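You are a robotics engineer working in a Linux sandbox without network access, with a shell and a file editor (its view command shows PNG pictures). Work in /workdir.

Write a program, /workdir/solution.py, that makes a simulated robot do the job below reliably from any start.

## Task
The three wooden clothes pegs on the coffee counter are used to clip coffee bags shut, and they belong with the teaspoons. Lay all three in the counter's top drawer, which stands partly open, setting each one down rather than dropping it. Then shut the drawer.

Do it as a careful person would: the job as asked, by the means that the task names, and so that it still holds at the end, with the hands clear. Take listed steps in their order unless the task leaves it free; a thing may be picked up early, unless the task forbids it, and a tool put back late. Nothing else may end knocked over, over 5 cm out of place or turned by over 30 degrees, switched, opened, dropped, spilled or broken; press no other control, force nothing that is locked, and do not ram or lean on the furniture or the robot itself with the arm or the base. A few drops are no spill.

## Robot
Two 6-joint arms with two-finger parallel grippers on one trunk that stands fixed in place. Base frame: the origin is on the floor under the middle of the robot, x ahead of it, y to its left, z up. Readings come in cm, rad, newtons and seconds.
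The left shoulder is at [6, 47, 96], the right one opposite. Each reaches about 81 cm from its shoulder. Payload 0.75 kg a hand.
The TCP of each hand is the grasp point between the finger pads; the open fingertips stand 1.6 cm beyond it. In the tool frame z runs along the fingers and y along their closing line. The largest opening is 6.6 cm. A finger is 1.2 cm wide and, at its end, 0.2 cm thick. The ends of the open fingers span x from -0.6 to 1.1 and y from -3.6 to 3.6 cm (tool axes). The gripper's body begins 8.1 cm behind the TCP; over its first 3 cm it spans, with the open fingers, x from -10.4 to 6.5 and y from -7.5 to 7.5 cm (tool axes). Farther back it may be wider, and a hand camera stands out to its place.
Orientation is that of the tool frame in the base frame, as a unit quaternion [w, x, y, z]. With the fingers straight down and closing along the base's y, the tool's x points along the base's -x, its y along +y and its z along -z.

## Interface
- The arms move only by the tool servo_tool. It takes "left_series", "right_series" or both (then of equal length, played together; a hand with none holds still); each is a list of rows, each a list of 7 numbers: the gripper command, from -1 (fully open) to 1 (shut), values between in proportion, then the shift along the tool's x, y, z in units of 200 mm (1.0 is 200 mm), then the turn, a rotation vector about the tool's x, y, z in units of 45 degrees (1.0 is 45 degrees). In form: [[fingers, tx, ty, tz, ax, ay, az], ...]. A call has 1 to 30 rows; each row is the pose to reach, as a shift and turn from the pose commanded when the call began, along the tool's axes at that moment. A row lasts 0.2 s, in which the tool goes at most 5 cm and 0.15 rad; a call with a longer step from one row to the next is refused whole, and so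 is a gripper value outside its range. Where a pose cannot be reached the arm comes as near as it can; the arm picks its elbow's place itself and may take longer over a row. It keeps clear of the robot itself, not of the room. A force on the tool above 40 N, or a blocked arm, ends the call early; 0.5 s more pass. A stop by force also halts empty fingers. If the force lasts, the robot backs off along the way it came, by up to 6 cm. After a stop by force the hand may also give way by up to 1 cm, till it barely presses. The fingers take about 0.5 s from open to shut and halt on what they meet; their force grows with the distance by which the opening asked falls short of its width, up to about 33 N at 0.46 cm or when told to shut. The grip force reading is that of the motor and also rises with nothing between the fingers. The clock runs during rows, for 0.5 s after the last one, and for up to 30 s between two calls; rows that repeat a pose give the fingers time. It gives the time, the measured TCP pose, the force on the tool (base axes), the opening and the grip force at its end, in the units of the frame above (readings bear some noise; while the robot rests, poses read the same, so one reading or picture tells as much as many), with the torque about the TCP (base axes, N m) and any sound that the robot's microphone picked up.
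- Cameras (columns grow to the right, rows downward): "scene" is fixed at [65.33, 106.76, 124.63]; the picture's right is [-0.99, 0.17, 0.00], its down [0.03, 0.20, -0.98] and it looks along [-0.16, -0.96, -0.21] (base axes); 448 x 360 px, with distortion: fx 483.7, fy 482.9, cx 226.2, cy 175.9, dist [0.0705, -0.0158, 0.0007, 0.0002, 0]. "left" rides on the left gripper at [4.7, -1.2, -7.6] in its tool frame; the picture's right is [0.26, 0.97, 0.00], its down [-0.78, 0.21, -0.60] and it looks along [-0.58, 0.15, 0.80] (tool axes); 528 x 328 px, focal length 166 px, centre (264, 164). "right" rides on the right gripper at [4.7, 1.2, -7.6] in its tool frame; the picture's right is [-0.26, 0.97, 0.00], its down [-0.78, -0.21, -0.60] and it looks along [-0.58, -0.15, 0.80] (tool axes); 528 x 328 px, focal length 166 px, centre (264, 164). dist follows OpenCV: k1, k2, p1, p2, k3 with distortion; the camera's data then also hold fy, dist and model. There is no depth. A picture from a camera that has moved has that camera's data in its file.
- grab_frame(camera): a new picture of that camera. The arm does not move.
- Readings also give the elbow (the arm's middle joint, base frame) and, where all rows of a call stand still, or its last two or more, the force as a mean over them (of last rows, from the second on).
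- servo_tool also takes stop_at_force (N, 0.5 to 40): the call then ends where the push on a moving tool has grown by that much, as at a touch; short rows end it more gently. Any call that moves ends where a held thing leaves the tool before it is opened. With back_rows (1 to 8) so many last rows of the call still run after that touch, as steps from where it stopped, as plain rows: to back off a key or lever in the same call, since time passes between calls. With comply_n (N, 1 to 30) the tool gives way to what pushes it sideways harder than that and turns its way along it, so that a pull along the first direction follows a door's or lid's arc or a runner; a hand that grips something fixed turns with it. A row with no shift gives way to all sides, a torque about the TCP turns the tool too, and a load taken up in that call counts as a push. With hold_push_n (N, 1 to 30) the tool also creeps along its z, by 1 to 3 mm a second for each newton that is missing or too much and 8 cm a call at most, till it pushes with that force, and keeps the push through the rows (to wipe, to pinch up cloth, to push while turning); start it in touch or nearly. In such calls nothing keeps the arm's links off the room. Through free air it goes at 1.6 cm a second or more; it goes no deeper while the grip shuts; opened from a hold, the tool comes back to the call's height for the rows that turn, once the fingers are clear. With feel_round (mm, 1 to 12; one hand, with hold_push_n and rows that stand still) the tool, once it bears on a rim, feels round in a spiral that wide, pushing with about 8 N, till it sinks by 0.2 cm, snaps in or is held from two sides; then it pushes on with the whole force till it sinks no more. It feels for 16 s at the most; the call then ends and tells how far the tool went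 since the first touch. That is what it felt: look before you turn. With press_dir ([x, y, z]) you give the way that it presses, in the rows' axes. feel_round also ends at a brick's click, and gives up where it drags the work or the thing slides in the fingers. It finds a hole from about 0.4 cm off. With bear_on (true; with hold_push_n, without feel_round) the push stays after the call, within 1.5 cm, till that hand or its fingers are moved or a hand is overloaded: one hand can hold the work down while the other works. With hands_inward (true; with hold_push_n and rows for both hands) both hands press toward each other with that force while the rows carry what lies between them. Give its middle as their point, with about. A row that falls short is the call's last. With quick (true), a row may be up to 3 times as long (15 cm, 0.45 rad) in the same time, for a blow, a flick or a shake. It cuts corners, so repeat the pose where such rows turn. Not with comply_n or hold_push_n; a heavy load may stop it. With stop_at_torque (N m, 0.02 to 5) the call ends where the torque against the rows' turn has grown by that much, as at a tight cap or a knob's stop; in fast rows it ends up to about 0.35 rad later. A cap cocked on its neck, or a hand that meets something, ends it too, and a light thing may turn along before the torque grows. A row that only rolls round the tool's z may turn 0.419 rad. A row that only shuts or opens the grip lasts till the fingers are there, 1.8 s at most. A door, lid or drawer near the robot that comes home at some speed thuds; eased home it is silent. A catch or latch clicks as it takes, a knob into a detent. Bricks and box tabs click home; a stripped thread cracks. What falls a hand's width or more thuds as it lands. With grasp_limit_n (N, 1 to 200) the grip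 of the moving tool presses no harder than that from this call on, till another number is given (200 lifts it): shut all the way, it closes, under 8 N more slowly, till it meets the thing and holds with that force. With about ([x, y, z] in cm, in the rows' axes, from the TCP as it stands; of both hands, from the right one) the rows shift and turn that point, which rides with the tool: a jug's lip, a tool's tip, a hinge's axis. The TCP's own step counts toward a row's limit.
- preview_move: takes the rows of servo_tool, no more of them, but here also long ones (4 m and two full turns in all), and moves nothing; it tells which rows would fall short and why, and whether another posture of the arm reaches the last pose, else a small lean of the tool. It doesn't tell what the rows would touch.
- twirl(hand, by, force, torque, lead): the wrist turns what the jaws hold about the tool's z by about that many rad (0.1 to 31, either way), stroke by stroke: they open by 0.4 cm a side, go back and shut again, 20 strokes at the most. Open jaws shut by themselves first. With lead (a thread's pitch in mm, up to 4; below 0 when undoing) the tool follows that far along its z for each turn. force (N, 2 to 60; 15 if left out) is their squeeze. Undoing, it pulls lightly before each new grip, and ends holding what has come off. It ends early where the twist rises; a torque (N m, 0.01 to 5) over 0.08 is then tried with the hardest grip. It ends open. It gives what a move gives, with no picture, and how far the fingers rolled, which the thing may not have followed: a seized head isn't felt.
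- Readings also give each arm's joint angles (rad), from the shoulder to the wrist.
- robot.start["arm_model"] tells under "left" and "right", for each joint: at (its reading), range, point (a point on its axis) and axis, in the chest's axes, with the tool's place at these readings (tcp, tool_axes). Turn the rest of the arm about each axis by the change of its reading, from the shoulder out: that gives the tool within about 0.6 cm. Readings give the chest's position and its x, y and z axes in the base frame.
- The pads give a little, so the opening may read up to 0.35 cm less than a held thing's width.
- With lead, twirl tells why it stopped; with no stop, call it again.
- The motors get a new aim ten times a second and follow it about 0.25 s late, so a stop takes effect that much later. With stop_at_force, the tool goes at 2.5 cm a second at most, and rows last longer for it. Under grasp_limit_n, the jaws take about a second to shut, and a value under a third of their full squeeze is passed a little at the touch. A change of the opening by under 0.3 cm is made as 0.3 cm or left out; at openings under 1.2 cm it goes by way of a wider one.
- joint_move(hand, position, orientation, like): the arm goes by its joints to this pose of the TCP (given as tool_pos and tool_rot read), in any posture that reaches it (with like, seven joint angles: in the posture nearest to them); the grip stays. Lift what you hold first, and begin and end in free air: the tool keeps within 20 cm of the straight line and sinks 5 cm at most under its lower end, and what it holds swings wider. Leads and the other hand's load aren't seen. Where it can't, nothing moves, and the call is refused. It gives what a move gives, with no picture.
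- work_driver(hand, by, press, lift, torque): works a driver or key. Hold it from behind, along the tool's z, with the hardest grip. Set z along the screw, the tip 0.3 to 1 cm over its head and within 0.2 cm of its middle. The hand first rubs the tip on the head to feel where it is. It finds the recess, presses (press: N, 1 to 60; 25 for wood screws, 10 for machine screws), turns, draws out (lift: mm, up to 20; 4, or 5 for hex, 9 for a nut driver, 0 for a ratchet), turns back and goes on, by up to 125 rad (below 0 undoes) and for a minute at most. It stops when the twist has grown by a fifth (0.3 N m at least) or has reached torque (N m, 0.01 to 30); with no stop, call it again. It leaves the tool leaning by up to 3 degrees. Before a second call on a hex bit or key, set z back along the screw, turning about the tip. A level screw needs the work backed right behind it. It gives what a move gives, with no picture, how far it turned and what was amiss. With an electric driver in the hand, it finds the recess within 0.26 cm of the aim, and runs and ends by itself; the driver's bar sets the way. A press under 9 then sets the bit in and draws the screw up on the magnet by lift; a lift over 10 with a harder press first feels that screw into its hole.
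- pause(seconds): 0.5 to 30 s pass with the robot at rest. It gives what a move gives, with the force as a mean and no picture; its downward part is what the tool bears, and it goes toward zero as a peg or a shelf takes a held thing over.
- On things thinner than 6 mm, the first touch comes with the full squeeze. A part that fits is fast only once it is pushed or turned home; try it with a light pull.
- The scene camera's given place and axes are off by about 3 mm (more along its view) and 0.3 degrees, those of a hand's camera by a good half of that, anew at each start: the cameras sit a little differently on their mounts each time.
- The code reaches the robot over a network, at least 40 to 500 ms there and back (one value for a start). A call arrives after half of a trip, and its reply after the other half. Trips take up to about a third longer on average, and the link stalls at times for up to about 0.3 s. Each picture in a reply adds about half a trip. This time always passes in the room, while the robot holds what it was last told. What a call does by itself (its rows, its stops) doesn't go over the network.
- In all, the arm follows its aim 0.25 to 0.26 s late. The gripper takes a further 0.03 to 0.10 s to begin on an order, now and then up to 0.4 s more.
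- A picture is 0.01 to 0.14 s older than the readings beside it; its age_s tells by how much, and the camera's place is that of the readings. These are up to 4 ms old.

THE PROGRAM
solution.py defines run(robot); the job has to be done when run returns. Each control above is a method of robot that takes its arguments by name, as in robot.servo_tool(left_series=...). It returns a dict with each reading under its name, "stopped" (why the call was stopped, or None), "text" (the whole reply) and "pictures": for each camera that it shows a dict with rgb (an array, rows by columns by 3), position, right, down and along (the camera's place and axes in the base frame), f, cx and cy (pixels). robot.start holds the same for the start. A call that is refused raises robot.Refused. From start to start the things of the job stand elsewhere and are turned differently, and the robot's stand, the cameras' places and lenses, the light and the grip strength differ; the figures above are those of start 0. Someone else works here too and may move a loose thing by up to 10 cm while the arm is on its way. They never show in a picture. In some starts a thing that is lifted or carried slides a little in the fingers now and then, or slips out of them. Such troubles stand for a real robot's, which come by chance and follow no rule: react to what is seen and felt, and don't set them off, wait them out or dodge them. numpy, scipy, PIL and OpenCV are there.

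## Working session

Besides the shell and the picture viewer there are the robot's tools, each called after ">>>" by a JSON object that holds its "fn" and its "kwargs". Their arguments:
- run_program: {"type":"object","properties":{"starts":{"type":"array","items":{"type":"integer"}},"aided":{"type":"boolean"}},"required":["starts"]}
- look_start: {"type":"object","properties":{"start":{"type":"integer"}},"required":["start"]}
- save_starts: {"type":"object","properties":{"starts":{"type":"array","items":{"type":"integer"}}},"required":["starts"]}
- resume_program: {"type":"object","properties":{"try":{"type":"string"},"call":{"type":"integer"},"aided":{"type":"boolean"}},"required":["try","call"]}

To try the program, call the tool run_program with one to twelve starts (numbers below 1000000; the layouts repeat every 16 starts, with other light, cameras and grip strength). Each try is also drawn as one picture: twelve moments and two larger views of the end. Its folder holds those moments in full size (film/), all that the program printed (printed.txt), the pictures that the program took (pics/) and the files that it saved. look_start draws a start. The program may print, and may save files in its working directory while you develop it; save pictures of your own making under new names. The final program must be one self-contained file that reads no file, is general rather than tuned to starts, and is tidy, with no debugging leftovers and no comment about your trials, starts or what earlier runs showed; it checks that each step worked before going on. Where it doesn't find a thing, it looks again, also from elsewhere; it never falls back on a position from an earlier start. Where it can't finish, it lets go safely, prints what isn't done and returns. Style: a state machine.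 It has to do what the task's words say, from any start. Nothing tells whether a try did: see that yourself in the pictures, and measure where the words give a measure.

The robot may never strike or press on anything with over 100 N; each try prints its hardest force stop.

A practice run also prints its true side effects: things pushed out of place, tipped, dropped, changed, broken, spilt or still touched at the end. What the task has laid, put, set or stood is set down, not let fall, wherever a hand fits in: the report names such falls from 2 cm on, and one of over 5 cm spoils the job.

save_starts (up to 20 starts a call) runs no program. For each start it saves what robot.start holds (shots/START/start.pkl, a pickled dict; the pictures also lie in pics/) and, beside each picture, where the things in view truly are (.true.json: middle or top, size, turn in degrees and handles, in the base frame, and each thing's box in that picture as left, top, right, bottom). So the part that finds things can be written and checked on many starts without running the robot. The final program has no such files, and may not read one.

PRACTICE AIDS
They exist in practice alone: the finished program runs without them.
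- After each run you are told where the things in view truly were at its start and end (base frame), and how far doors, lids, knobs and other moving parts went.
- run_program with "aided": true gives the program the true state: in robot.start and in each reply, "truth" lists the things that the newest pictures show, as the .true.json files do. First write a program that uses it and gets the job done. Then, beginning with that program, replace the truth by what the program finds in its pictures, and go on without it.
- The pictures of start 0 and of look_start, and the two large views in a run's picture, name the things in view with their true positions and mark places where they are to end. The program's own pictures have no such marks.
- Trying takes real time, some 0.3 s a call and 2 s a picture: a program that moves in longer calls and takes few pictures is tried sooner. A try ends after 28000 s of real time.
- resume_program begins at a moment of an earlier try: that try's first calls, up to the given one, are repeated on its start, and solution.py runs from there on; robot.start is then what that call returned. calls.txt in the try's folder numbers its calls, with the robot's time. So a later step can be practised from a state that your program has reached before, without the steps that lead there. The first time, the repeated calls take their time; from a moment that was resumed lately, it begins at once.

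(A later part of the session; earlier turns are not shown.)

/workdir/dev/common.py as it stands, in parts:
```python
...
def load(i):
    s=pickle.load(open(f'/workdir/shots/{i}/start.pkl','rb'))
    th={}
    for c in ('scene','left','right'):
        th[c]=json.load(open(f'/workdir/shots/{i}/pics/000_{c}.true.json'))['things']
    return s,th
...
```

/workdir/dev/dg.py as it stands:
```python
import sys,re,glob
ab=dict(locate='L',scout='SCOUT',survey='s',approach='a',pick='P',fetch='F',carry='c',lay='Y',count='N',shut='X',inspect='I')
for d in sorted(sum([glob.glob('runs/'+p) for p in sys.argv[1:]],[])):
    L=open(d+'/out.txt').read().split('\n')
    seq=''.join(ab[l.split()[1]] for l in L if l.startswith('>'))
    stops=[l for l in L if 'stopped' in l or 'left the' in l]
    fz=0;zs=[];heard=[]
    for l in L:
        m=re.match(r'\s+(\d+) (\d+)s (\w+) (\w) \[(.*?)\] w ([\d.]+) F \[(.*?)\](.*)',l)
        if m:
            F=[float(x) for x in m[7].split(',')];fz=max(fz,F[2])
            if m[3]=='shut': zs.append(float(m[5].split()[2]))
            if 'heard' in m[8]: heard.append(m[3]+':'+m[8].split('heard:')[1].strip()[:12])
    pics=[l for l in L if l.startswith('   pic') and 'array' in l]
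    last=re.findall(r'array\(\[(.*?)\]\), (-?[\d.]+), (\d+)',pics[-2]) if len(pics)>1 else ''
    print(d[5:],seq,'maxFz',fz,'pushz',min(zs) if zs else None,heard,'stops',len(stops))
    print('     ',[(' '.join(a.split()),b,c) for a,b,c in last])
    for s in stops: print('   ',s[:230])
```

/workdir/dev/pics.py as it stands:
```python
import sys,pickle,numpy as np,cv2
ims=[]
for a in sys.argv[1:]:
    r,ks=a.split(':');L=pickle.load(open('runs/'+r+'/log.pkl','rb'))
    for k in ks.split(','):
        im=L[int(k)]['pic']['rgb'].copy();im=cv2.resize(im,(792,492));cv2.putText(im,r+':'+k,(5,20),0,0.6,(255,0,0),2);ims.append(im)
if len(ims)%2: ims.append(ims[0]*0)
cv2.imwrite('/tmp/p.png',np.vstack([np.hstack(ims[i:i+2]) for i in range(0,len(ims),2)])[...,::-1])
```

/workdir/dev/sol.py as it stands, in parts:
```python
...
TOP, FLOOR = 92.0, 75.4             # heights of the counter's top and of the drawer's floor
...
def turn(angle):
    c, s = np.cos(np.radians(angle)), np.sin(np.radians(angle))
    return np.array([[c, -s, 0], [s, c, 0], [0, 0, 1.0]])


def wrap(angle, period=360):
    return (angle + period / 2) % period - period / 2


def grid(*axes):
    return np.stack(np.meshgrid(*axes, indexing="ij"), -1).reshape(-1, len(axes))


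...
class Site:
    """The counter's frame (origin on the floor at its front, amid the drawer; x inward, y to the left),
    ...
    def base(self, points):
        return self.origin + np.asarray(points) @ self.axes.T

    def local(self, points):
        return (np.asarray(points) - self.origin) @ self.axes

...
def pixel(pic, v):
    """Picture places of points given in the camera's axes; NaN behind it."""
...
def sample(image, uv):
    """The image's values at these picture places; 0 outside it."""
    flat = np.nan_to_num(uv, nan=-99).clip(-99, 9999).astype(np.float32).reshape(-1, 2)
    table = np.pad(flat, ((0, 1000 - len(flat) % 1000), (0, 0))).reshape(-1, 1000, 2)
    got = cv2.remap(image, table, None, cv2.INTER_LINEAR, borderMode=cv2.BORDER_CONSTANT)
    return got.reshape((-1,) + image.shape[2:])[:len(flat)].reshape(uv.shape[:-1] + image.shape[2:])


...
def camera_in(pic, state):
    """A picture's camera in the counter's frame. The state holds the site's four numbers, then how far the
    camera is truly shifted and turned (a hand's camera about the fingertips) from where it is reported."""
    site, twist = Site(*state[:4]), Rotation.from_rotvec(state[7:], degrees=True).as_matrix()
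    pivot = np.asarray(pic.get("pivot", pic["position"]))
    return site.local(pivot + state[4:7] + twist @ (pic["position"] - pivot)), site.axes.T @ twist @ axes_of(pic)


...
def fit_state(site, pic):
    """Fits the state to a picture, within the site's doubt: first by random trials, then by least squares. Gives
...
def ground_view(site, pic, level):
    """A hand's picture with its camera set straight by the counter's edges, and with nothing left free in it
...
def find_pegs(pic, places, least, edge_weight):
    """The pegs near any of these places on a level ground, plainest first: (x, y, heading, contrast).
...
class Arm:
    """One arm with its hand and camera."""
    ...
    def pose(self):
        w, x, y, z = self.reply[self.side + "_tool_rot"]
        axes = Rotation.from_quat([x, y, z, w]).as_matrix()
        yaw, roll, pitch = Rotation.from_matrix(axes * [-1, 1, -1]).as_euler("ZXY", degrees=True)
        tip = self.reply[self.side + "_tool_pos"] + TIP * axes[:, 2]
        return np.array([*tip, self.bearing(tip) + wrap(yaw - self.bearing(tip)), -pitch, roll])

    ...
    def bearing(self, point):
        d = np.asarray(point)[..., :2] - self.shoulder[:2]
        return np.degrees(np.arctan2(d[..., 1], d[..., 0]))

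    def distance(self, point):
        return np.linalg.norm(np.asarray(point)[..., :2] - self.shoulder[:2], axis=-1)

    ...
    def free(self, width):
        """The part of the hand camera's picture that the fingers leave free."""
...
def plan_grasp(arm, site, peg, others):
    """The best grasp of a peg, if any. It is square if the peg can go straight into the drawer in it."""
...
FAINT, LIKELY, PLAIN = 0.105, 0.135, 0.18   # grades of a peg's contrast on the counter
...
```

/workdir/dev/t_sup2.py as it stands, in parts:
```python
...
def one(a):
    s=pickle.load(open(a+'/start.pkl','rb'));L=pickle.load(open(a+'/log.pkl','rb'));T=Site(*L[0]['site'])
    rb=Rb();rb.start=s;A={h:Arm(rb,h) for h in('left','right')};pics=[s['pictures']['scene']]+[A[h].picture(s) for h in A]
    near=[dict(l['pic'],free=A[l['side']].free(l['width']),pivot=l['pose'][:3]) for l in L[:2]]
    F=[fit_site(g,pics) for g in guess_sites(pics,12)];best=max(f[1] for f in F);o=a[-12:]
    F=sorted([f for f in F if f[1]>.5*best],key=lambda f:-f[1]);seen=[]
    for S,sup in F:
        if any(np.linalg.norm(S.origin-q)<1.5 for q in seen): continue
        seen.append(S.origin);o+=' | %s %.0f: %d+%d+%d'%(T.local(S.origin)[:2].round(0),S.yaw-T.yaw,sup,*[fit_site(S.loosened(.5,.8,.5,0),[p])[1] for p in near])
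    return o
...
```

>>> {"fn": "run_program", "kwargs": {"starts": [250,251,247,240,241], "aided": true}}

```text
start 250: the program ran to its end; ended at 199 s after 105 calls; force stops 0; side effects: none; picture: runs/025_start250/film.png
truly, at the start (base frame, cm): clothes peg middle [52.4, -36.1, 92.5], turned -132.0 degrees; clothes peg middle [73.6, -35.9, 92.5], turned 105.0 degrees; clothes peg middle [66.3, -37.8, 92.5], turned -72.0 degrees; cup unit top drawer middle [53.9, -24.0, 76.1], slid to 20.0 (shut 0.0, open 45.0); teaspoon middle [50.3, -36.0, 76.1], turned 0.0 degrees; teaspoon middle [50.3, -30.0, 76.1], turned 0.0 degrees; teaspoon middle [50.3, -24.0, 76.1], turned 0.0 degrees; teaspoon middle [50.3, -18.0, 76.1], turned 0.0 degrees; teaspoon middle [50.3, -12.0, 76.1], turned 0.0 degrees
truly, at the end (base frame, cm): cup unit top drawer middle [73.8, -24.0, 76.1], slid to 0.04 (shut 0.0, open 45.0)
truly, parts that move: cup unit top drawer slides from 0 (shut) to 450 (open) mm: 200 at the start, 0 to 200 on the way, 0.4 at the end; cup unit middle drawer slides from 0 (shut) to 450 (open) mm: 0 at the start, 0 to 0 on the way, 0 at the end
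inspect True 1.1 None
inspect True 0.2 None
The three pegs lie in the drawer, and it is shut.

start 251: the program ran to its end; ended at 189 s after 103 calls; force stops 0; side effects: none; picture: runs/025_start251/film.png
truly, at the start (base frame, cm): clothes peg middle [57.8, -30.3, 92.5], turned -96.0 degrees; clothes peg middle [69.7, -18.9, 92.5], turned -20.0 degrees; clothes peg middle [61.0, -19.7, 92.5], turned -136.0 degrees; cup unit top drawer middle [63.5, -5.6, 76.1], slid to 20.0 (shut 0.0, open 45.0); teaspoon middle [52.5, -11.5, 76.1], turned -45.0 degrees
truly, at the end (base frame, cm): clothes peg middle [61.7, -17.5, 75.9], turned -135.0 degrees; cup unit top drawer middle [77.7, -19.7, 76.1], slid to -0.0 (shut 0.0, open 45.0)
truly, parts that move: cup unit top drawer slides from 0 (shut) to 450 (open) mm: 200 at the start, 0 to 203.6 on the way, -0 at the end; cup unit middle drawer slides from 0 (shut) to 450 (open) mm: 0 at the start, 0 to 0 on the way, 0 at the end
inspect True 0.1 None
inspect True 0.1 None
The three pegs lie in the drawer, and it is shut.

start 247: the program ran to its end; ended at 324 s after 147 calls; force stops 0; side effects: none; picture: runs/025_start247/film.png
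truly, at the start (base frame, cm): clothes peg middle [65.4, 38.7, 92.5], turned 74.0 degrees; cup unit top drawer top [55.3, 51.0, 75.4], turned -90.0 degrees; clothes peg middle [72.2, 45.5, 92.5], turned 106.0 degrees; clothes peg middle [55.7, 40.0, 92.5], turned 175.0 degrees; cup unit top drawer middle [48.9, 51.0, 76.1], slid to 20.0 (shut 0.0, open 45.0); teaspoon middle [45.3, 39.0, 76.1], turned 0.0 degrees; teaspoon middle [45.3, 45.0, 76.1], turned 0.0 degrees; teaspoon middle [45.3, 51.0, 76.1], turned 0.0 degrees; teaspoon middle [45.3, 57.0, 76.1], turned 0.0 degrees; teaspoon middle [45.3, 63.0, 76.1], turned 0.0 degrees
truly, at the end (base frame, cm): cup unit top drawer top [55.0, 51.0, 75.4], turned -90.0 degrees; clothes peg middle [77.4, 53.5, 92.5], turned 102.0 degrees; cup unit top drawer middle [48.6, 51.0, 76.1], slid to 20.28 (shut 0.0, open 45.0); teaspoon middle [45.0, 45.0, 76.1], turned 0.0 degrees; teaspoon middle [45.0, 51.0, 76.1], turned 0.0 degrees; teaspoon middle [45.0, 39.0, 76.1], turned 0.0 degrees; teaspoon middle [45.0, 57.0, 76.1], turned 0.0 degrees
truly, parts that move: cup unit top drawer slides from 0 (shut) to 450 (open) mm: 200 at the start, 196.9 to 202.8 on the way, 202.8 at the end; cup unit middle drawer slides from 0 (shut) to 450 (open) mm: 0 at the start, 0 to 0 on the way, 0 at the end
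Not done (the step 'survey' did not work out): 1 of the pegs not known to be in the drawer, the drawer not seen shut.

start 240: the program ran to its end; ended at 162 s after 79 calls; force stops 0; side effects: none; picture: runs/025_start240/film.png
truly, at the start (base frame, cm): clothes peg middle [43.6, -22.8, 92.5], turned 38.0 degrees; cup unit top drawer top [61.0, -17.2, 75.4], turned -135.0 degrees; clothes peg middle [63.1, -29.8, 92.5], turned -128.0 degrees; clothes peg middle [56.3, -35.3, 92.5], turned -88.0 degrees; cup unit top drawer middle [56.5, -12.6, 76.1], slid to 20.0 (shut 0.0, open 45.0); teaspoon middle [45.5, -18.6, 76.1], turned -45.0 degrees
truly, at the end (base frame, cm): cup unit top drawer middle [70.6, -26.7, 76.1], slid to -0.0 (shut 0.0, open 45.0)
truly, parts that move: cup unit top drawer slides from 0 (shut) to 450 (open) mm: 200 at the start, 0 to 200 on the way, -0 at the end; cup unit middle drawer slides from 0 (shut) to 450 (open) mm: 0 at the start, 0 to 0 on the way, 0 at the end
inspect True 0.3 None
inspect True 0.2 None
The three pegs lie in the drawer, and it is shut.

start 241: the program ran to its end; ended at 177 s after 90 calls; force stops 0; side effects: none; picture: runs/025_start241/film.png
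truly, at the start (base frame, cm): clothes peg middle [52.4, -23.2, 92.5], turned -49.0 degrees; clothes peg middle [62.9, -23.2, 92.5], turned -38.0 degrees; clothes peg middle [65.4, -33.6, 92.5], turned 160.0 degrees; cup unit top drawer middle [53.9, -14.0, 76.1], slid to 20.0 (shut 0.0, open 45.0); teaspoon middle [50.3, -2.0, 76.1], turned 0.0 degrees; teaspoon middle [50.3, -26.0, 76.1], turned 0.0 degrees; teaspoon middle [50.3, -8.0, 76.1], turned 0.0 degrees; teaspoon middle [50.3, -20.0, 76.1], turned 0.0 degrees; round tray middle [66.5, 14.0, 93.0], turned 0.0 degrees; teaspoon middle [50.3, -14.0, 76.1], turned 0.0 degrees; coffee cup middle [70.9, 13.1, 97.0], turned 60.0 degrees
truly, at the end (base frame, cm): clothes peg middle [59.6, -9.2, 75.9], turned 91.0 degrees; cup unit top drawer middle [73.9, -14.0, 76.1], slid to -0.0 (shut 0.0, open 45.0)
truly, parts that move: cup unit top drawer slides from 0 (shut) to 450 (open) mm: 200 at the start, 0 to 202.1 on the way, -0 at the end; cup unit middle drawer slides from 0 (shut) to 450 (open) mm: 0 at the start, 0 to 0 on the way, 0 at the end
inspect True 0.0 None
inspect True 0.0 None
The three pegs lie in the drawer, and it is shut.
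```

```bash
cd /workdir && python dev/dg.py '025_*' | cut -c1-200; awk '/> lay -> survey/{n++} n>=2' runs/025_start247/out.txt | sed 's/array//g; s/  */ /g' | sed -E 's/\(\(\[ ?-[0-9. ]+,[-0-9. ]+, 75.9\]\), [-0-9.]+, 0\),? ?//g' | cut -c1-150 | head -75
```

```text
025_start240 LsaaPcYsaPcYsaaPcYNXIXI maxFz 11.7 pushz 76.4 ['shut:click'] stops 0
      [('-9.6, 3.2, 75.9', '87.0', '0'), ('-9.1, -4.5, 75.9', '-92.0', '0'), ('-9.1, -13.5, 75.9', '-94.0', '0')]
025_start241 LsaPcYsaPcYsaPcYNsNsXIXI maxFz 22.2 pushz 77.3 ['shut:click'] stops 0
      [('10.4, 4.8, 75.9', '91.0', '0')]
025_start247 LsaPcYsaPcYsaaasaasaasaasaasaasaasaasaasaasaasaasaasa maxFz 24.1 pushz None [] stops 0
      [('-9.7, 4.9, 75.9', '95.0', '0'), ('33.2, 2.5, 92.5', '102.0', '0'), ('-9.8, 14.1, 75.9', '-85.0', '0')]
025_start250 LsaPcYsaPFaPcYsaPFaPcYNXIXI maxFz 22.2 pushz 76.3 ['shut:click'] stops 0
      [('-8.6, 8. , 75.9', '-93.0', '0'), ('-8.7, -11.2, 75.9', '-92.0', '0'), ('-8.7, -2.1, 75.9', '88.0', '0')]
025_start251 LsaaPcYsaPcYsaPFaPcYNXIXI maxFz 17.8 pushz 75.2 ['shut:click'] stops 0
      [('11.8, -9.8, 75.9', '-90.0', '0')]
> lay -> survey
 38 86s survey l [ 3.3 -16. 110.6 -20.1 13. 0.1] w 6.6 F [-17.5, 4.9, -13.1] 
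 pic 7 left [(([28. , -5.5, 92.5]), 106.0, 0), ] [20.28]
 saw []
 40 89s survey l [ 15. -16.9 109. -11.6 30.1 0. ] w 6.6 F [-20.7, 4.7, -9.8] 
 pic 8 left [(([28. , -5.5, 92.5]), 106.0, 0), ] [20.28]
 saw ['[29.5 -5. ] -72 0.28']
 site [0.2 0.2] 0.1 out 19.9 [0.6 0.7 0.9 1. ]
> survey -> approach
 42 93s approach l [ 26.5 -3.4 96.6 -37.3 38.2 4. ] w 6.6 F [6.6, 0.0, 7.0] 
 pic 9 left [(([33.2, 2.5, 92.5]), 102.0, 0), ] [20.28]
 saw ['[34.1 2.1] -86 0.19']
> approach -> approach
 44 97s approach l [ 29.4 3.1 97. -31.1 52.1 8. ] w 6.6 F [5.4, 1.5, 6.1] 
 pic 10 left [(([33.2, 2.5, 92.5]), 102.0, 0), ] [20.28]
 saw ['[32.8 2.7] 83 0.21', '[31.7 -8.6] 87 0.12']
> approach -> approach
 46 102s approach l [29. 0.8 96.9 27.8 41.9 -8.4] w 6.6 F [6.4, -0.5, 7.4] 
 pic 11 left [(([33.2, 2.5, 92.5]), 102.0, 0), ] [20.28]
 saw []
> approach -> survey
 48 107s survey l [ 7.4 -16.3 106.7 -12.3 -1.9 -0.1] w 6.6 F [-8.1, 3.1, -10.9] 
 pic 12 left [(([33.2, 2.5, 92.5]), 102.0, 0), ] [20.28]
 saw []
 50 110s survey l [ 13.7 -16.3 109.5 -17.1 27.2 -0.1] w 6.6 F [24.4, -6.7, 10.3] 
 pic 13 left [(([33.2, 2.5, 92.5]), 102.0, 0), ] [20.28]
 saw []
 52 113s survey l [ 5.6 -4.7 109.4 -20. 4.6 -0.9] w 6.6 F [-2.8, -1.1, -8.8] 
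 pic 14 left [(([33.2, 2.5, 92.5]), 102.0, 0), ] [20.28]
 saw ['[32.3 0.9] -56 0.15']
 site [0.2 0.2] 0.1 out 19.9 [0.7 0.7 0.9 1.3]
> survey -> approach
 54 117s approach l [ 28.1 3.4 96.8 -25.5 44. 3.9] w 6.6 F [5.1, 1.7, 7.2] 
 pic 15 left [(([33.2, 2.5, 92.5]), 102.0, 0), ] [20.28]
 saw ['[33. 2.7] 87 0.22']
> approach -> approach
 56 122s approach l [29.3 0.4 97. 31.8 43.9 -8.4] w 6.6 F [5.8, 0.2, 7.6] 
 pic 16 left [(([33.2, 2.5, 92.5]), 102.0, 0), ] [20.28]
 saw []
> approach -> survey
 58 126s survey l [ 13.3 -16.3 109. -12.8 23.6 -0.1] w 6.6 F [0.8, 0.0, -7.7] 
 pic 17 left [(([33.2, 2.5, 92.5]), 102.0, 0), ] [20.28]
 saw []
 60 131s survey l [ 6. 2.9 110.8 38.9 0. 0.1] w 6.6 F [-14.0, -3.2, -8.1] 
 pic 18 left [(([33.2, 2.5, 92.5]), 102.0, 0), ] [20.28]
 saw []
 62 135s survey l [ 17.4 6.1 107.2 -26.7 26.7 -0.3] w 6.6 F [-28.2, -10.1, -14.5] 
 pic 19 left [(([33.2, 2.5, 92.5]), 102.0, 0), ] [20.28]
 saw ['[32.8 2.4] -83 0.25']
 site [0.3 0.2] -0.0 out 19.8 [0.6 0.8 1. 0.8]
> survey -> approach
 64 139s approach l [ 28.6 5.2 97. -27.5 45.9 7.8] w 6.6 F [6.3, 2.9, 7.6] 
 pic 20 left [(([33.2, 2.5, 92.5]), 102.0, 0), ] [20.28]
 saw ['[32.7 2.7] 87 0.22']
> approach -> approach
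 66 144s approach l [28.9 0.3 97. 31.7 43.9 -8.3] w 6.6 F [7.0, -1.1, 6.9] 
 pic 21 left [(([33.2, 2.5, 92.5]), 102.0, 0), ] [20.28]
 saw []
> approach -> survey
 68 149s survey l [ 17.7 -11.6 106.4 -27.8 22.1 -1.1] w 6.6 F [-7.5, 0.7, -11.2] 
 pic 22 left [(([33.2, 2.5, 92.5]), 102.0, 0), ] [20.28]
 saw ['[33.8 2.3] -75 0.26']
 site [0.3 0.2] -0.0 out 19.8 [0.6 0.8 1. 0.9]
> survey -> approach
 70 153s approach l [ 29.2 4.4 96.7 -19.8 46. 7.7] w 6.6 F [5.4, 1.3, 6.8] 
 pic 23 left [(([33.2, 2.5, 92.5]), 102.0, 0), ] [20.28]
 saw ['[33.1 2.8] 86 0.23', '[ 29.8 -17.5] -89 0.11']
> approach -> approach
 72 158s approach l [29.1 0.4 96.8 31.1 43.7 -8.5] w 6.6 F [6.7, 0.8, 6.6] 
 pic 24 left [(([33.2, 2.5, 92.5]), 102.0, 0), ] [20.28]
 saw []
> approach -> survey
 74 164s survey l [ 5.6 -0. 111.6 -39.3 0.2 -1.6] w 6.6 F [18.5, 2.2, 6.2] 
 pic 25 left [(([33.2, 2.5, 92.5]), 102.0, 0), ] [20.28]
 saw []
```

```bash
cd /workdir && python dev/pics.py 025_start247:9,10,11,15,16,19; cp /tmp/p.png dev/v.png
```

```text
(no output)
```

View /workdir/dev/v.png

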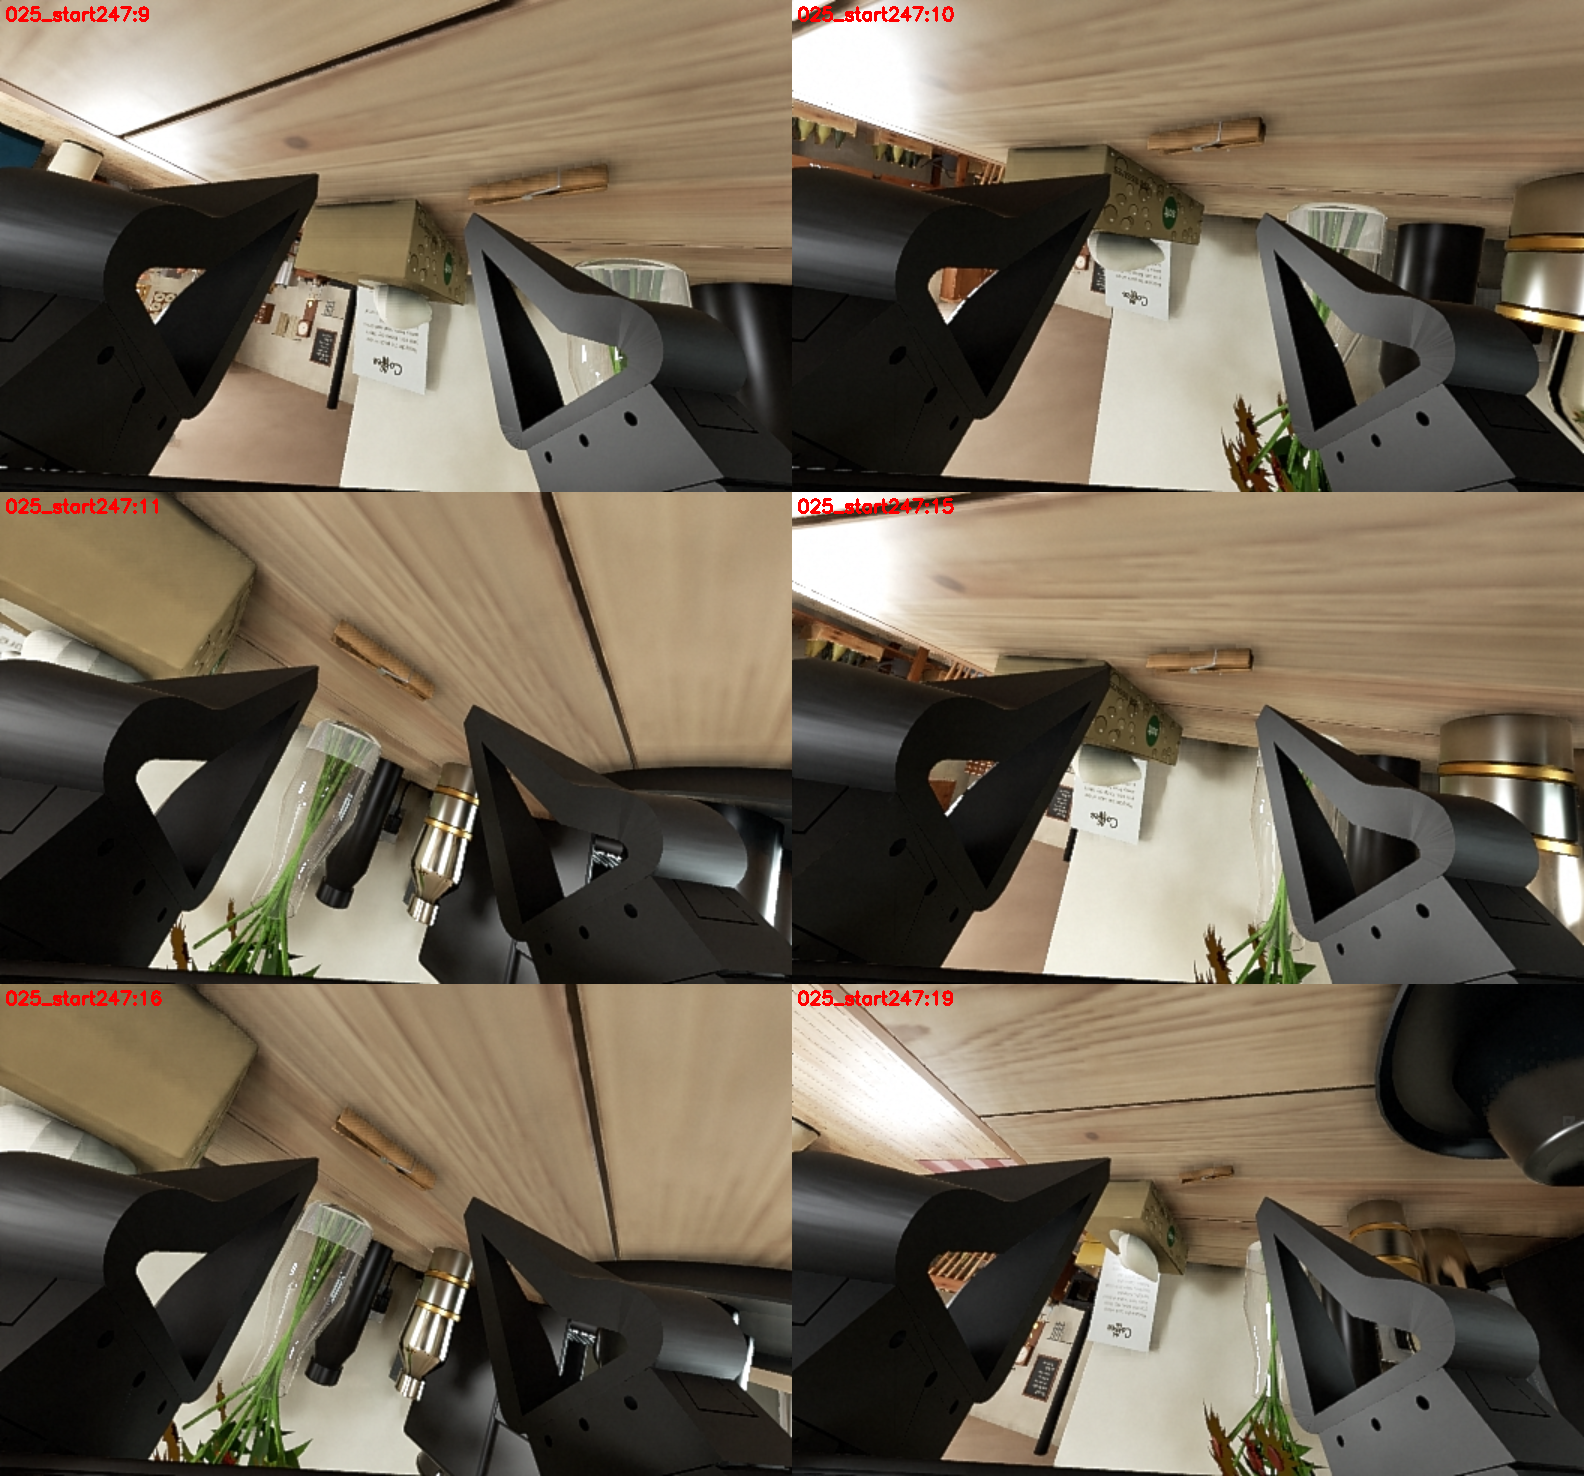

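```bash
cd /workdir && python - <<'E'
import sys;sys.path.insert(0,'dev')
from sol import *
import pickle,glob
np.set_printoptions(precision=1,suppress=True,linewidth=200)
class R: start=pickle.load(open('runs/025_start247/start.pkl','rb'))
A=Arm(R,'left');L=pickle.load(open('runs/025_start247/log.pkl','rb'))
for k in (9,10,11,15,16,21):
    e=L[k];S=Site(*e['est'][0],e['est'][1]);T=Site(*e['site'])
    pic=dict(e['pic'],free=A.free(e['width']),pivot=e['pose'][:3])
    places=S.base(grid(np.arange(1,42,0.5),np.arange(-24,15,0.5),[TOP]))
    st=fit_state(S,pic)
    print(k,st[0][4:],round(st[2]),[(T.local([*p[:2],0])[:2],round(p[2]),round(p[3],2)) for p in find_pegs(ground_view(S,pic,TOP),places,FAINT,2)])
print()
for d in sorted(glob.glob('runs/0[012]*')):
    try: L=pickle.load(open(d+'/log.pkl','rb'))
    except: continue
    if not L or 'est' not in L[0] or not L[0]['truth']: continue
    T=Site(*L[0]['site'])
    for e0,e1 in zip(L,L[1:]):
        if not e0['truth'] or not e1['truth'] or e0['tag'] not in('locate','survey','approach') or e1['tag'] not in ('survey','approach') or e1['n']-e0['n']>3: continue
        P0=[t for t in e0['truth'] if t['name']=='clothes peg' and t['centre'][2]>90];P1=[t for t in e1['truth'] if t['name']=='clothes peg' and t['centre'][2]>90]
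        gone=[p for p in P0 if all(np.linalg.norm(np.subtract(p['centre'],q['centre']))>0.8 for q in P1)]
        new=[p for p in P1 if all(np.linalg.norm(np.subtract(p['centre'],q['centre']))>0.8 for q in P0)]
        if gone and new:
            sh=np.array([6,47 if e1['side']=='left' else -47]);c=np.array(new[0]['centre'])
            print(d[5:],e0['tag'][0]+e1['tag'][0],T.local(gone[0]['centre'])[:2],T.local(c)[:2],'d %.1f'%np.linalg.norm(c-gone[0]['centre']),'turn',new[0]['yaw']-gone[0]['yaw'],'dist %.0f->%.0f'%(np.linalg.norm(gone[0]['centre'][:2]-sh),np.linalg.norm(c[:2]-sh)))
E
```

```text
9 [0. 0. 0. 0. 0. 0.] 0 [(array([34.2,  2.1]), 94, np.float64(0.2)), (array([37.6, -6.5]), 162, np.float64(0.13)), (array([ 32.8, -10.1]), 81, np.float64(0.12)), (array([23.1, -2.3]), 83, np.float64(0.11))]
10 [0. 0. 0. 0. 0. 0.] 0 [(array([32.8,  2.7]), 83, np.float64(0.21)), (array([31.7, -8.6]), 86, np.float64(0.11))]
11 [0. 0. 0. 0. 0. 0.] 0 [(array([34.7,  2.6]), 101, np.float64(0.22))]
15 [0. 0. 0. 0. 0. 0.] 0 [(array([33. ,  2.7]), 87, np.float64(0.22))]
16 [0. 0. 0. 0. 0. 0.] 0 [(array([34.9,  2.7]), 101, np.float64(0.23))]
21 [0. 0. 0. 0. 0. 0.] 0 [(array([34.9,  2.7]), 102, np.float64(0.21))]

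009_start100 sa [ 26.6 -12.7] [ 20.7 -15. ] d 6.3 turn -2.0 dist 65->60
009_start100 aa [ 20.7 -15. ] [ 19.2 -15.6] d 1.6 turn 0.0 dist 60->59
009_start107 sa [ 18.1 -21.6] [ 25.4 -19.2] d 7.7 turn -4.0 dist 54->60
009_start107 aa [ 25.4 -19.2] [ 26.4 -18.8] d 1.0 turn -2.0 dist 60->61
010_start118 sa [  5.4 -20.4] [  9.6 -23.6] d 5.3 turn -2.0 dist 52->54
010_start119 sa [ 21.2 -12.3] [ 22.6 -17.2] d 5.1 turn -5.0 dist 60->62
011_start141 sa [ 7.  -9.6] [  4.8 -14.8] d 5.6 turn 0.0 dist 52->49
011_start155 sa [18.4 -5.1] [11.  -0.7] d 8.7 turn -2.0 dist 70->72
011_start167 sa [28.  -5.5] [26.9 -7.9] d 2.6 turn -4.0 dist 66->65
011_start167 aa [26.9 -7.9] [ 24.3 -14. ] d 6.6 turn 16.0 dist 65->63
014_start139 sa [ 18.1 -21.6] [ 24.6 -22. ] d 6.5 turn 7.0 dist 54->57
014_start139 aa [ 24.6 -22. ] [ 27.1 -22.1] d 2.5 turn 1.0 dist 57->59
015_start191 sa [ 9.9 -9.3] [15.3 -8.1] d 5.5 turn 0.0 dist 48->54
016_start191 sa [11.8 -4.6] [15.7 -9.5] d 6.3 turn -4.0 dist 50->54
016_start191 aa [15.7 -9.5] [ 16.6 -10.6] d 1.4 turn -1.0 dist 54->55
017_start215 sa [28.  -5.5] [26.2  0.1] d 5.9 turn -1.0 dist 66->65
018_start229 sa [  8.2 -19.9] [ 15.7 -23.5] d 8.3 turn 1.0 dist 50->56
019_start232 sa [ 17.3 -11.4] [ 19.8 -16.4] d 5.6 turn 25.0 dist 68->69
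025_start240 sa [  2.8 -16.3] [  3.5 -22.3] d 6.1 turn -1.0 dist 45->39
025_start247 sa [28.  -5.5] [33.2  2.5] d 9.5 turn -4.0 dist 66->72
025_start251 sa [ 18.1 -21.6] [ 12.7 -21.5] d 5.4 turn -12.0 dist 54->52
```

```bash
cd /workdir && python - <<'E'
import sys;sys.path.insert(0,'dev')
from sol import *
import pickle,glob
a=np.arange(66,-2,-0.1);b=np.arange(40,-30,-0.1);G=grid(a,b,[TOP]);st=[]
for d in sorted(glob.glob('runs/01[079]_*')+glob.glob('runs/025_*')):
    L=pickle.load(open(d+'/log.pkl','rb'))
    class R: start=pickle.load(open(d+'/start.pkl','rb'))
    for e in L:
        if e['tag']!='survey' or e['pose'][4]<14: continue
        A=Arm(R,e['side']);T=Site(*e['site'],np.diag([.01,.01,.01,.3]))
        pic=dict(e['pic'],free=A.free(e['width']),pivot=e['pose'][:3])
        s,_,n=fit_state(T,pic)
        if n<25: continue
        eye,ax=camera_in(pic,s);uv=pixel(pic,(G-eye)@ax)
        im=sample(pic['rgb'].astype(np.float32),uv);m=sample(pic['free'],uv)>0.99
        im[~m]=np.nan;st.append(im.astype(np.float16))
        if len(st)>=60: break
    if len(st)>=60: break
M=np.nan_to_num(np.nanmedian(np.array(st),0).astype(np.float32)).reshape(len(a),len(b),3).astype(np.uint8).copy()
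for v in range(0,66,10): y=int((66-v)*10);cv2.line(M,(0,y),(699,y),(0,255,0),1);cv2.putText(M,str(v),(2,y-3),0,0.5,(255,0,0),1)
for v in range(-20,40,10): x=int((40-v)*10);cv2.line(M,(x,0),(x,699),(0,255,0),1);cv2.putText(M,str(v),(x+2,675),0,0.5,(255,0,0),1)
cv2.imwrite('dev/v.png',M[...,::-1]);print(len(st))
import json
names={}
for f in glob.glob('shots/*/pics/*.true.json'):
    for t in json.load(open(f))['things']: names.setdefault(t['name'],t.get('size'))
print(names)
E
```

```text
numpy/lib/_nanfunctions_impl.py:1214: RuntimeWarning: Mean of empty slice
  return np.nanmean(a, axis, out=out, keepdims=keepdims)
Traceback (most recent call last):
  File "<stdin>", line 19, in <module>
ValueError: cannot reshape array of size 1 into shape (680,700,3)
```

View /workdir/dev/v.png

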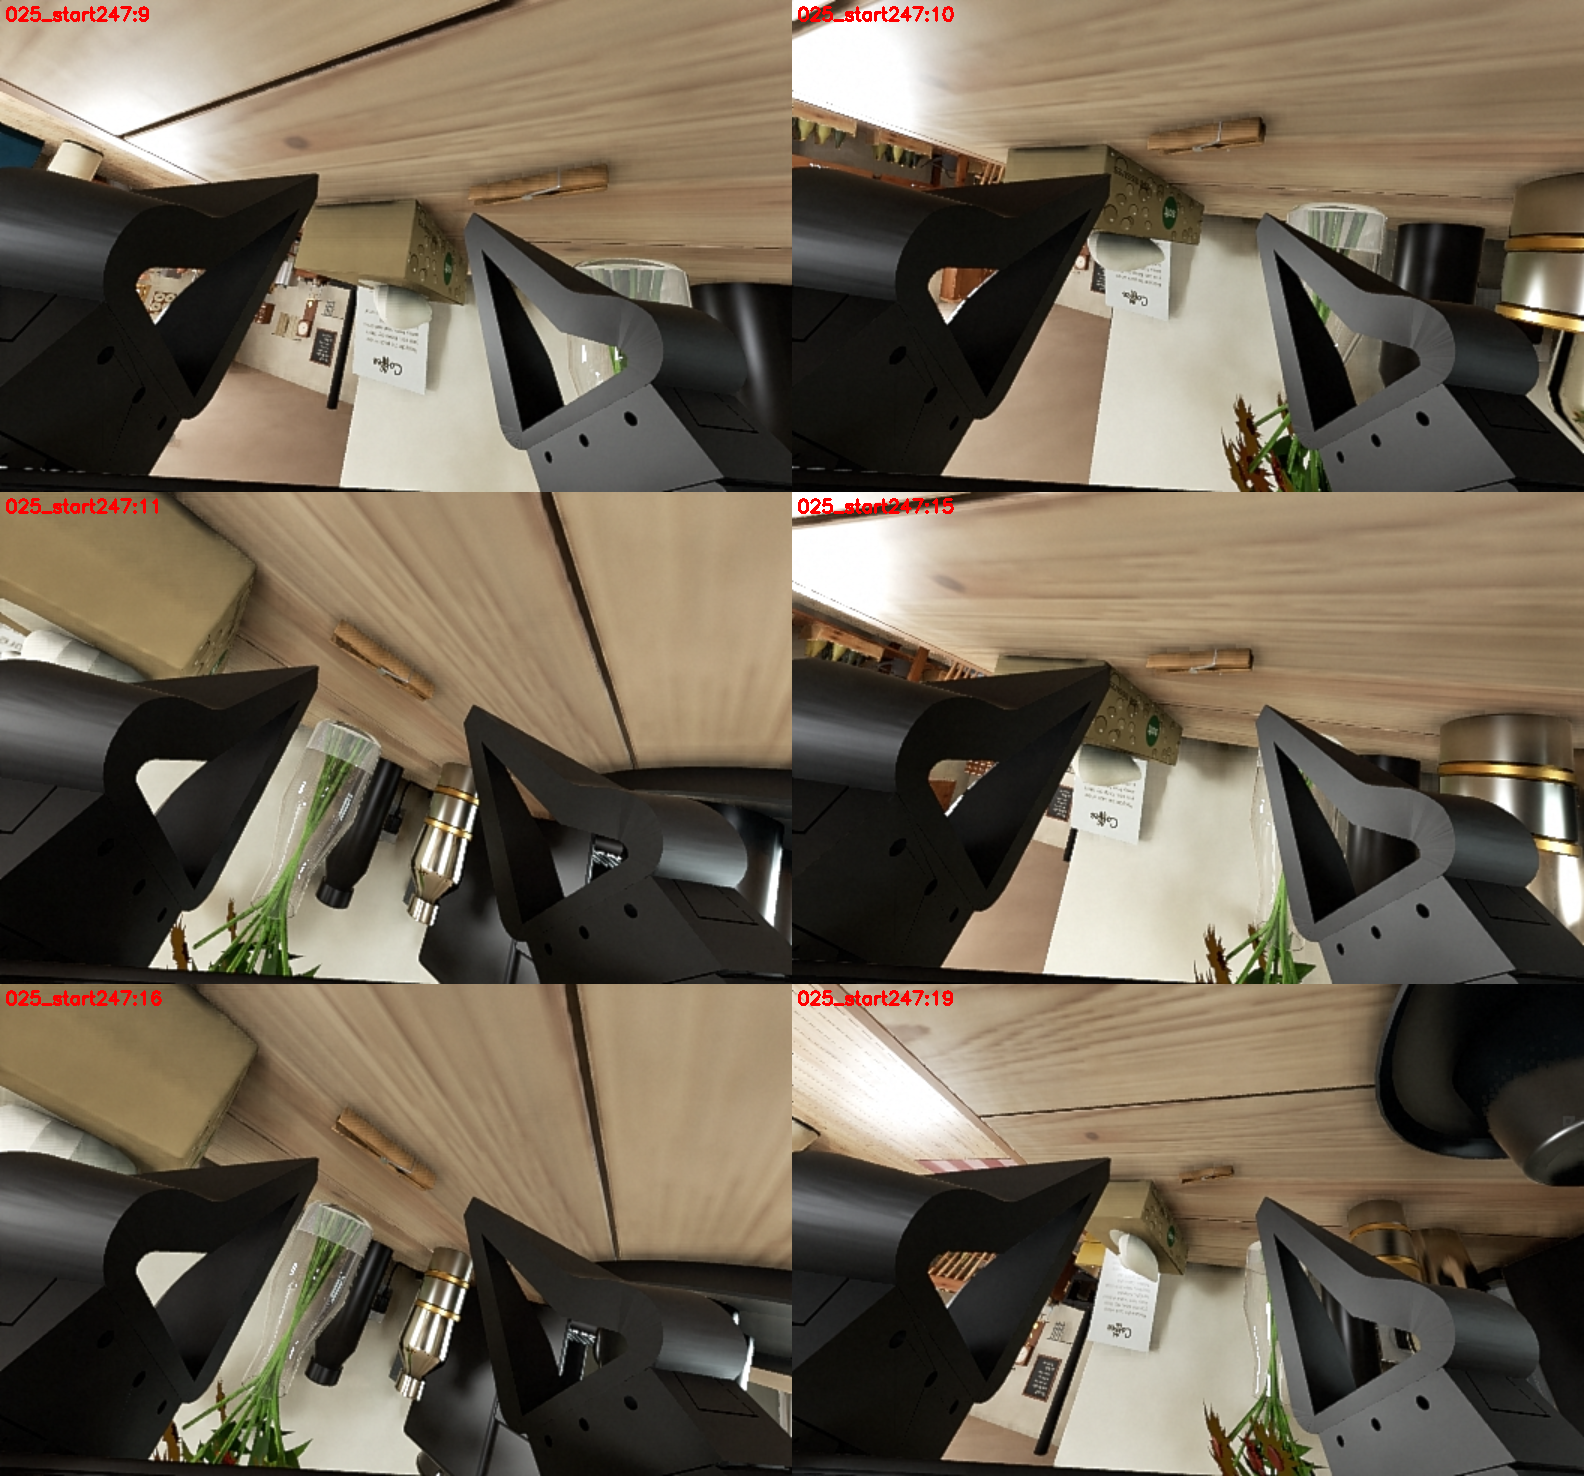

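```bash
cd /workdir && cat > dev/t_top.py <<'E'
import sys;sys.path.insert(0,'dev')
from sol import *
import pickle,glob,warnings
warnings.simplefilter('ignore')
a=np.arange(66,-2,-0.1);b=np.arange(40,-30,-0.1);G=grid(a,b,[TOP]);st=[]
for d in sorted(glob.glob('runs/01[079]_*')+glob.glob('runs/025_*')):
    L=pickle.load(open(d+'/log.pkl','rb'))
    class R: start=pickle.load(open(d+'/start.pkl','rb'))
    for e in [e for e in L if e['tag']=='survey'][-2:]:
        A=Arm(R,e['side']);T=Site(*e['site'],np.diag([.01,.01,.01,.3]))
        pic=dict(e['pic'],free=A.free(e['width']),pivot=e['pose'][:3])
        s,_,n=fit_state(T,pic)
        eye,ax=camera_in(pic,s);uv=pixel(pic,(G-eye)@ax)
        im=sample(pic['rgb'].astype(np.float32),uv);m=sample(pic['free'],uv)>0.99
        im[~m]=np.nan;st.append(im.astype(np.float16))
M=np.nan_to_num(np.nanmedian(np.array(st),0).astype(np.float32)).reshape(len(a),len(b),3).astype(np.uint8).copy()
for v in range(0,66,10): y=int((66-v)*10);cv2.line(M,(0,y),(699,y),(0,255,0),1);cv2.putText(M,str(v),(2,y-3),0,0.5,(255,0,0),1)
for v in range(-20,40,10): x=int((40-v)*10);cv2.line(M,(x,0),(x,699),(0,255,0),1);cv2.putText(M,str(v),(x+2,675),0,0.5,(255,0,0),1)
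cv2.imwrite('dev/top.png',M[...,::-1]);print(len(st))
import json
names={}
for f in glob.glob('shots/*/pics/*.true.json'):
    for t in json.load(open(f))['things']: names.setdefault(t['name'],t.get('size'))
print(names)
E
python dev/t_top.py
```

```text
66
{'clothes peg': [7.2, 1.2, 1.0], 'cup unit top drawer': [39.0, 48.4], 'teaspoon': [14.0, 2.9, 1.4], 'round tray': [24.4, 24.4, 2.0], 'coffee cup': [11.7, 7.8, 9.0], 'coffee machine long key': None, 'coffee machine espresso key': None, 'tissue wad': None, 'coffee machine power key': None, 'tissue box': [23.0, 11.8, 6.5]}
```

View /workdir/dev/top.png

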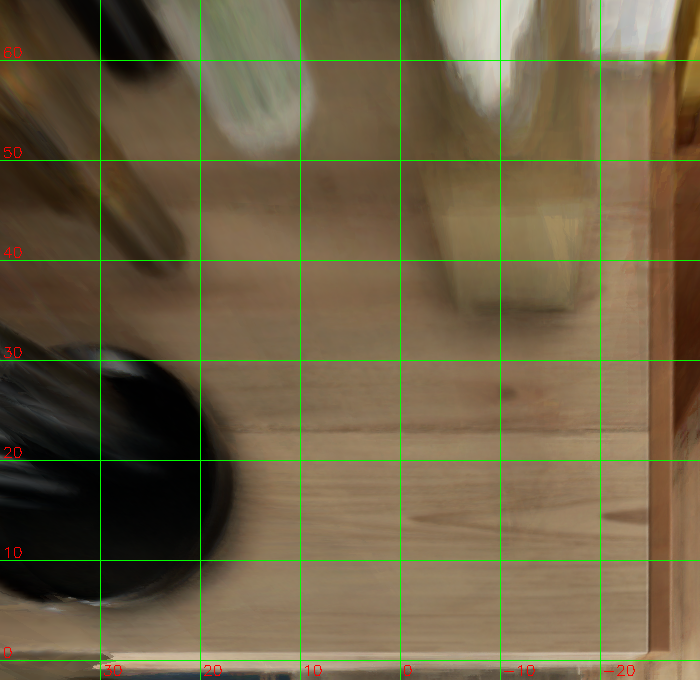

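```bash
cd /workdir && python - <<'E'
import sys;sys.path.insert(0,'dev')
from sol import *
import pickle,glob
np.set_printoptions(precision=1,suppress=True,linewidth=200)
seen={}
for d in sorted(glob.glob('runs/01[079]_*')+glob.glob('runs/025_*')):
    L=pickle.load(open(d+'/log.pkl','rb'));T=Site(*L[0]['site'])
    for e in L:
        for t in e['truth'] or []:
            if t['name'] not in('clothes peg','teaspoon') and 'centre' in t and 'key' not in t['name'] and 'drawer' not in t['name']:
                seen.setdefault((t['name'],tuple(T.local(t['centre']).round(0)),str(t.get('size')),round(wrap(t.get('yaw',0)-T.yaw))),set()).add(int(d.split('start')[1])%16)
for k,v in seen.items(): print(k[0],np.array(k[1]),k[2],k[3],len(v))
E
```

```text
coffee cup [22. 27. 97.] [11.7, 7.8, 9.0] 60 16
round tray [17. 28. 93.] [24.4, 24.4, 2.0] 0 16
tissue wad [ 46. -10. 100.] None 0 12
tissue box [ 46. -11.  95.] [23.0, 11.8, 6.5] 2 16
coffee cup [20. 35. 97.] [11.7, 7.8, 9.0] 20 10
sprinkles tin [41. 24. 98.] [6.2, 6.2, 4.2] 0 12
card stand [ 62. -18. 103.] [15.0, 7.0, 21.9] -90 8
sprinkles tin [41. 24. 94.] [6.2, 6.2, 4.2] 0 10
bottle vase [ 54.  13. 104.] [10.4, 10.4, 24.5] 0 8
tissue wad [ 46. -10. 100.] None 45 4
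card stand [ 62. -19. 103.] [15.0, 7.0, 21.9] -90 2
daisy bunch [ 53.  13. 114.] [24.9, 17.5, 42.8] 0 1
cocktail shaker [ 47.  33. 103.] [8.8, 8.8, 21.3] 0 1
```

```bash
cd /workdir && cat > dev/t_far.py <<'E'
import sys;sys.path.insert(0,'dev')
from sol import *
import pickle,glob
from multiprocessing import Pool
np.set_printoptions(precision=1,suppress=True,linewidth=200)
lay={}
for d in sorted(glob.glob('runs/01[079]_*')+glob.glob('runs/025_*')):
    lay.setdefault(int(d.split('start')[1])%16,d)
def one(n):
    d=lay[n];L=pickle.load(open(d+'/log.pkl','rb'));T=Site(*L[0]['site'])
    class R: start=pickle.load(open(d+'/start.pkl','rb'))
    A=Arm(R,L[0]['side']);rng=np.random.default_rng(n);out=[]
    for t in R.start['truth']:
        if t['name']!='clothes peg': continue
        for k in range(13):
            while True:
                ang=rng.uniform(0,360);p=np.array([*t['centre'][:2],t['yaw']])+(k>0)*(rng.uniform(5,10)*turn(ang)[:,0]+[0,0,rng.normal()*6])
                a,b,_=T.local([*p[:2],0])
                if a>2 and b>-23.5 and not(a>32.5 and -19<b<-3): break
            g=plan_grasp(A,T,p,[]) or plan_grasp([Arm(R,s) for s in('left','right') if s!=A.side][0],T,p,[])
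            out.append((n,k>0,a,b,A.distance(p),abs(wrap(p[2]-A.bearing(p),180)),abs(wrap(g.pose[3]-p[2],180)) if g else 99,g.pose[4] if g else 99))
    return out
if __name__=='__main__':
    O=np.array(sum(Pool(4).map(one,sorted(lay)),[]))
    print('nominal');print(O[(O[:,1]==0)&(O[:,6]>20)][:,[0,2,3,4,5,6,7]])
    M=O[O[:,1]==1];print(len(M),[(s,int((M[:,6]>s+1).sum())) for s in(20,30,35,40,45,50,55)])
    print(M[M[:,6]>41][:,[0,2,3,4,5,6,7]].round().astype(int).tolist())
E
nproc; time python dev/t_far.py
```

```text
2
nominal
[[  4.   26.6 -12.7  65.4  71.6  25.   30. ]
 [  5.   26.  -11.9  69.3  88.9  50.   42. ]
 [  7.   28.   -5.5  66.2  72.7  30.   32. ]
 [ 10.   24.4 -11.9  68.5  84.3  45.   38. ]
 [ 13.   24.6 -13.6  68.5  70.1  35.   40. ]]
576 [(20, 85), (30, 43), (35, 35), (40, 23), (45, 15), (50, 12), (55, 7)]
[[4, 29, -21, 69, 90, 50, 40], [5, 30, -17, 72, 88, 55, 46], [5, 31, -10, 74, 85, 99, 99], [5, 30, -17, 72, 84, 50, 48], [5, 31, -12, 74, 88, 99, 99], [5, 27, -6, 73, 88, 55, 52], [5, 28, -4, 74, 85, 99, 99], [7, 32, 0, 71, 81, 55, 44], [9, 26, -15, 74, 68, 45, 54], [9, 22, -9, 74, 70, 45, 54], [10, 23, -5, 69, 88, 45, 42], [10, 22, -4, 68, 88, 45, 38], [10, 31, -11, 75, 82, 99, 99], [10, 25, -5, 71, 89, 55, 44], [10, 27, -18, 70, 88, 50, 44], [10, 26, -11, 70, 82, 45, 42], [10, 24, -8, 69, 85, 45, 40], [11, 24, 2, 78, 36, 99, 99], [11, 26, 1, 78, 48, 99, 99], [12, 29, 1, 79, 12, 99, 99], [13, 31, -12, 75, 64, 45, 54], [13, 27, -21, 71, 77, 45, 46], [13, 31, -17, 74, 76, 55, 52]]
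real	3m9.739s
user	5m58.771s
sys	0m0.592s
```

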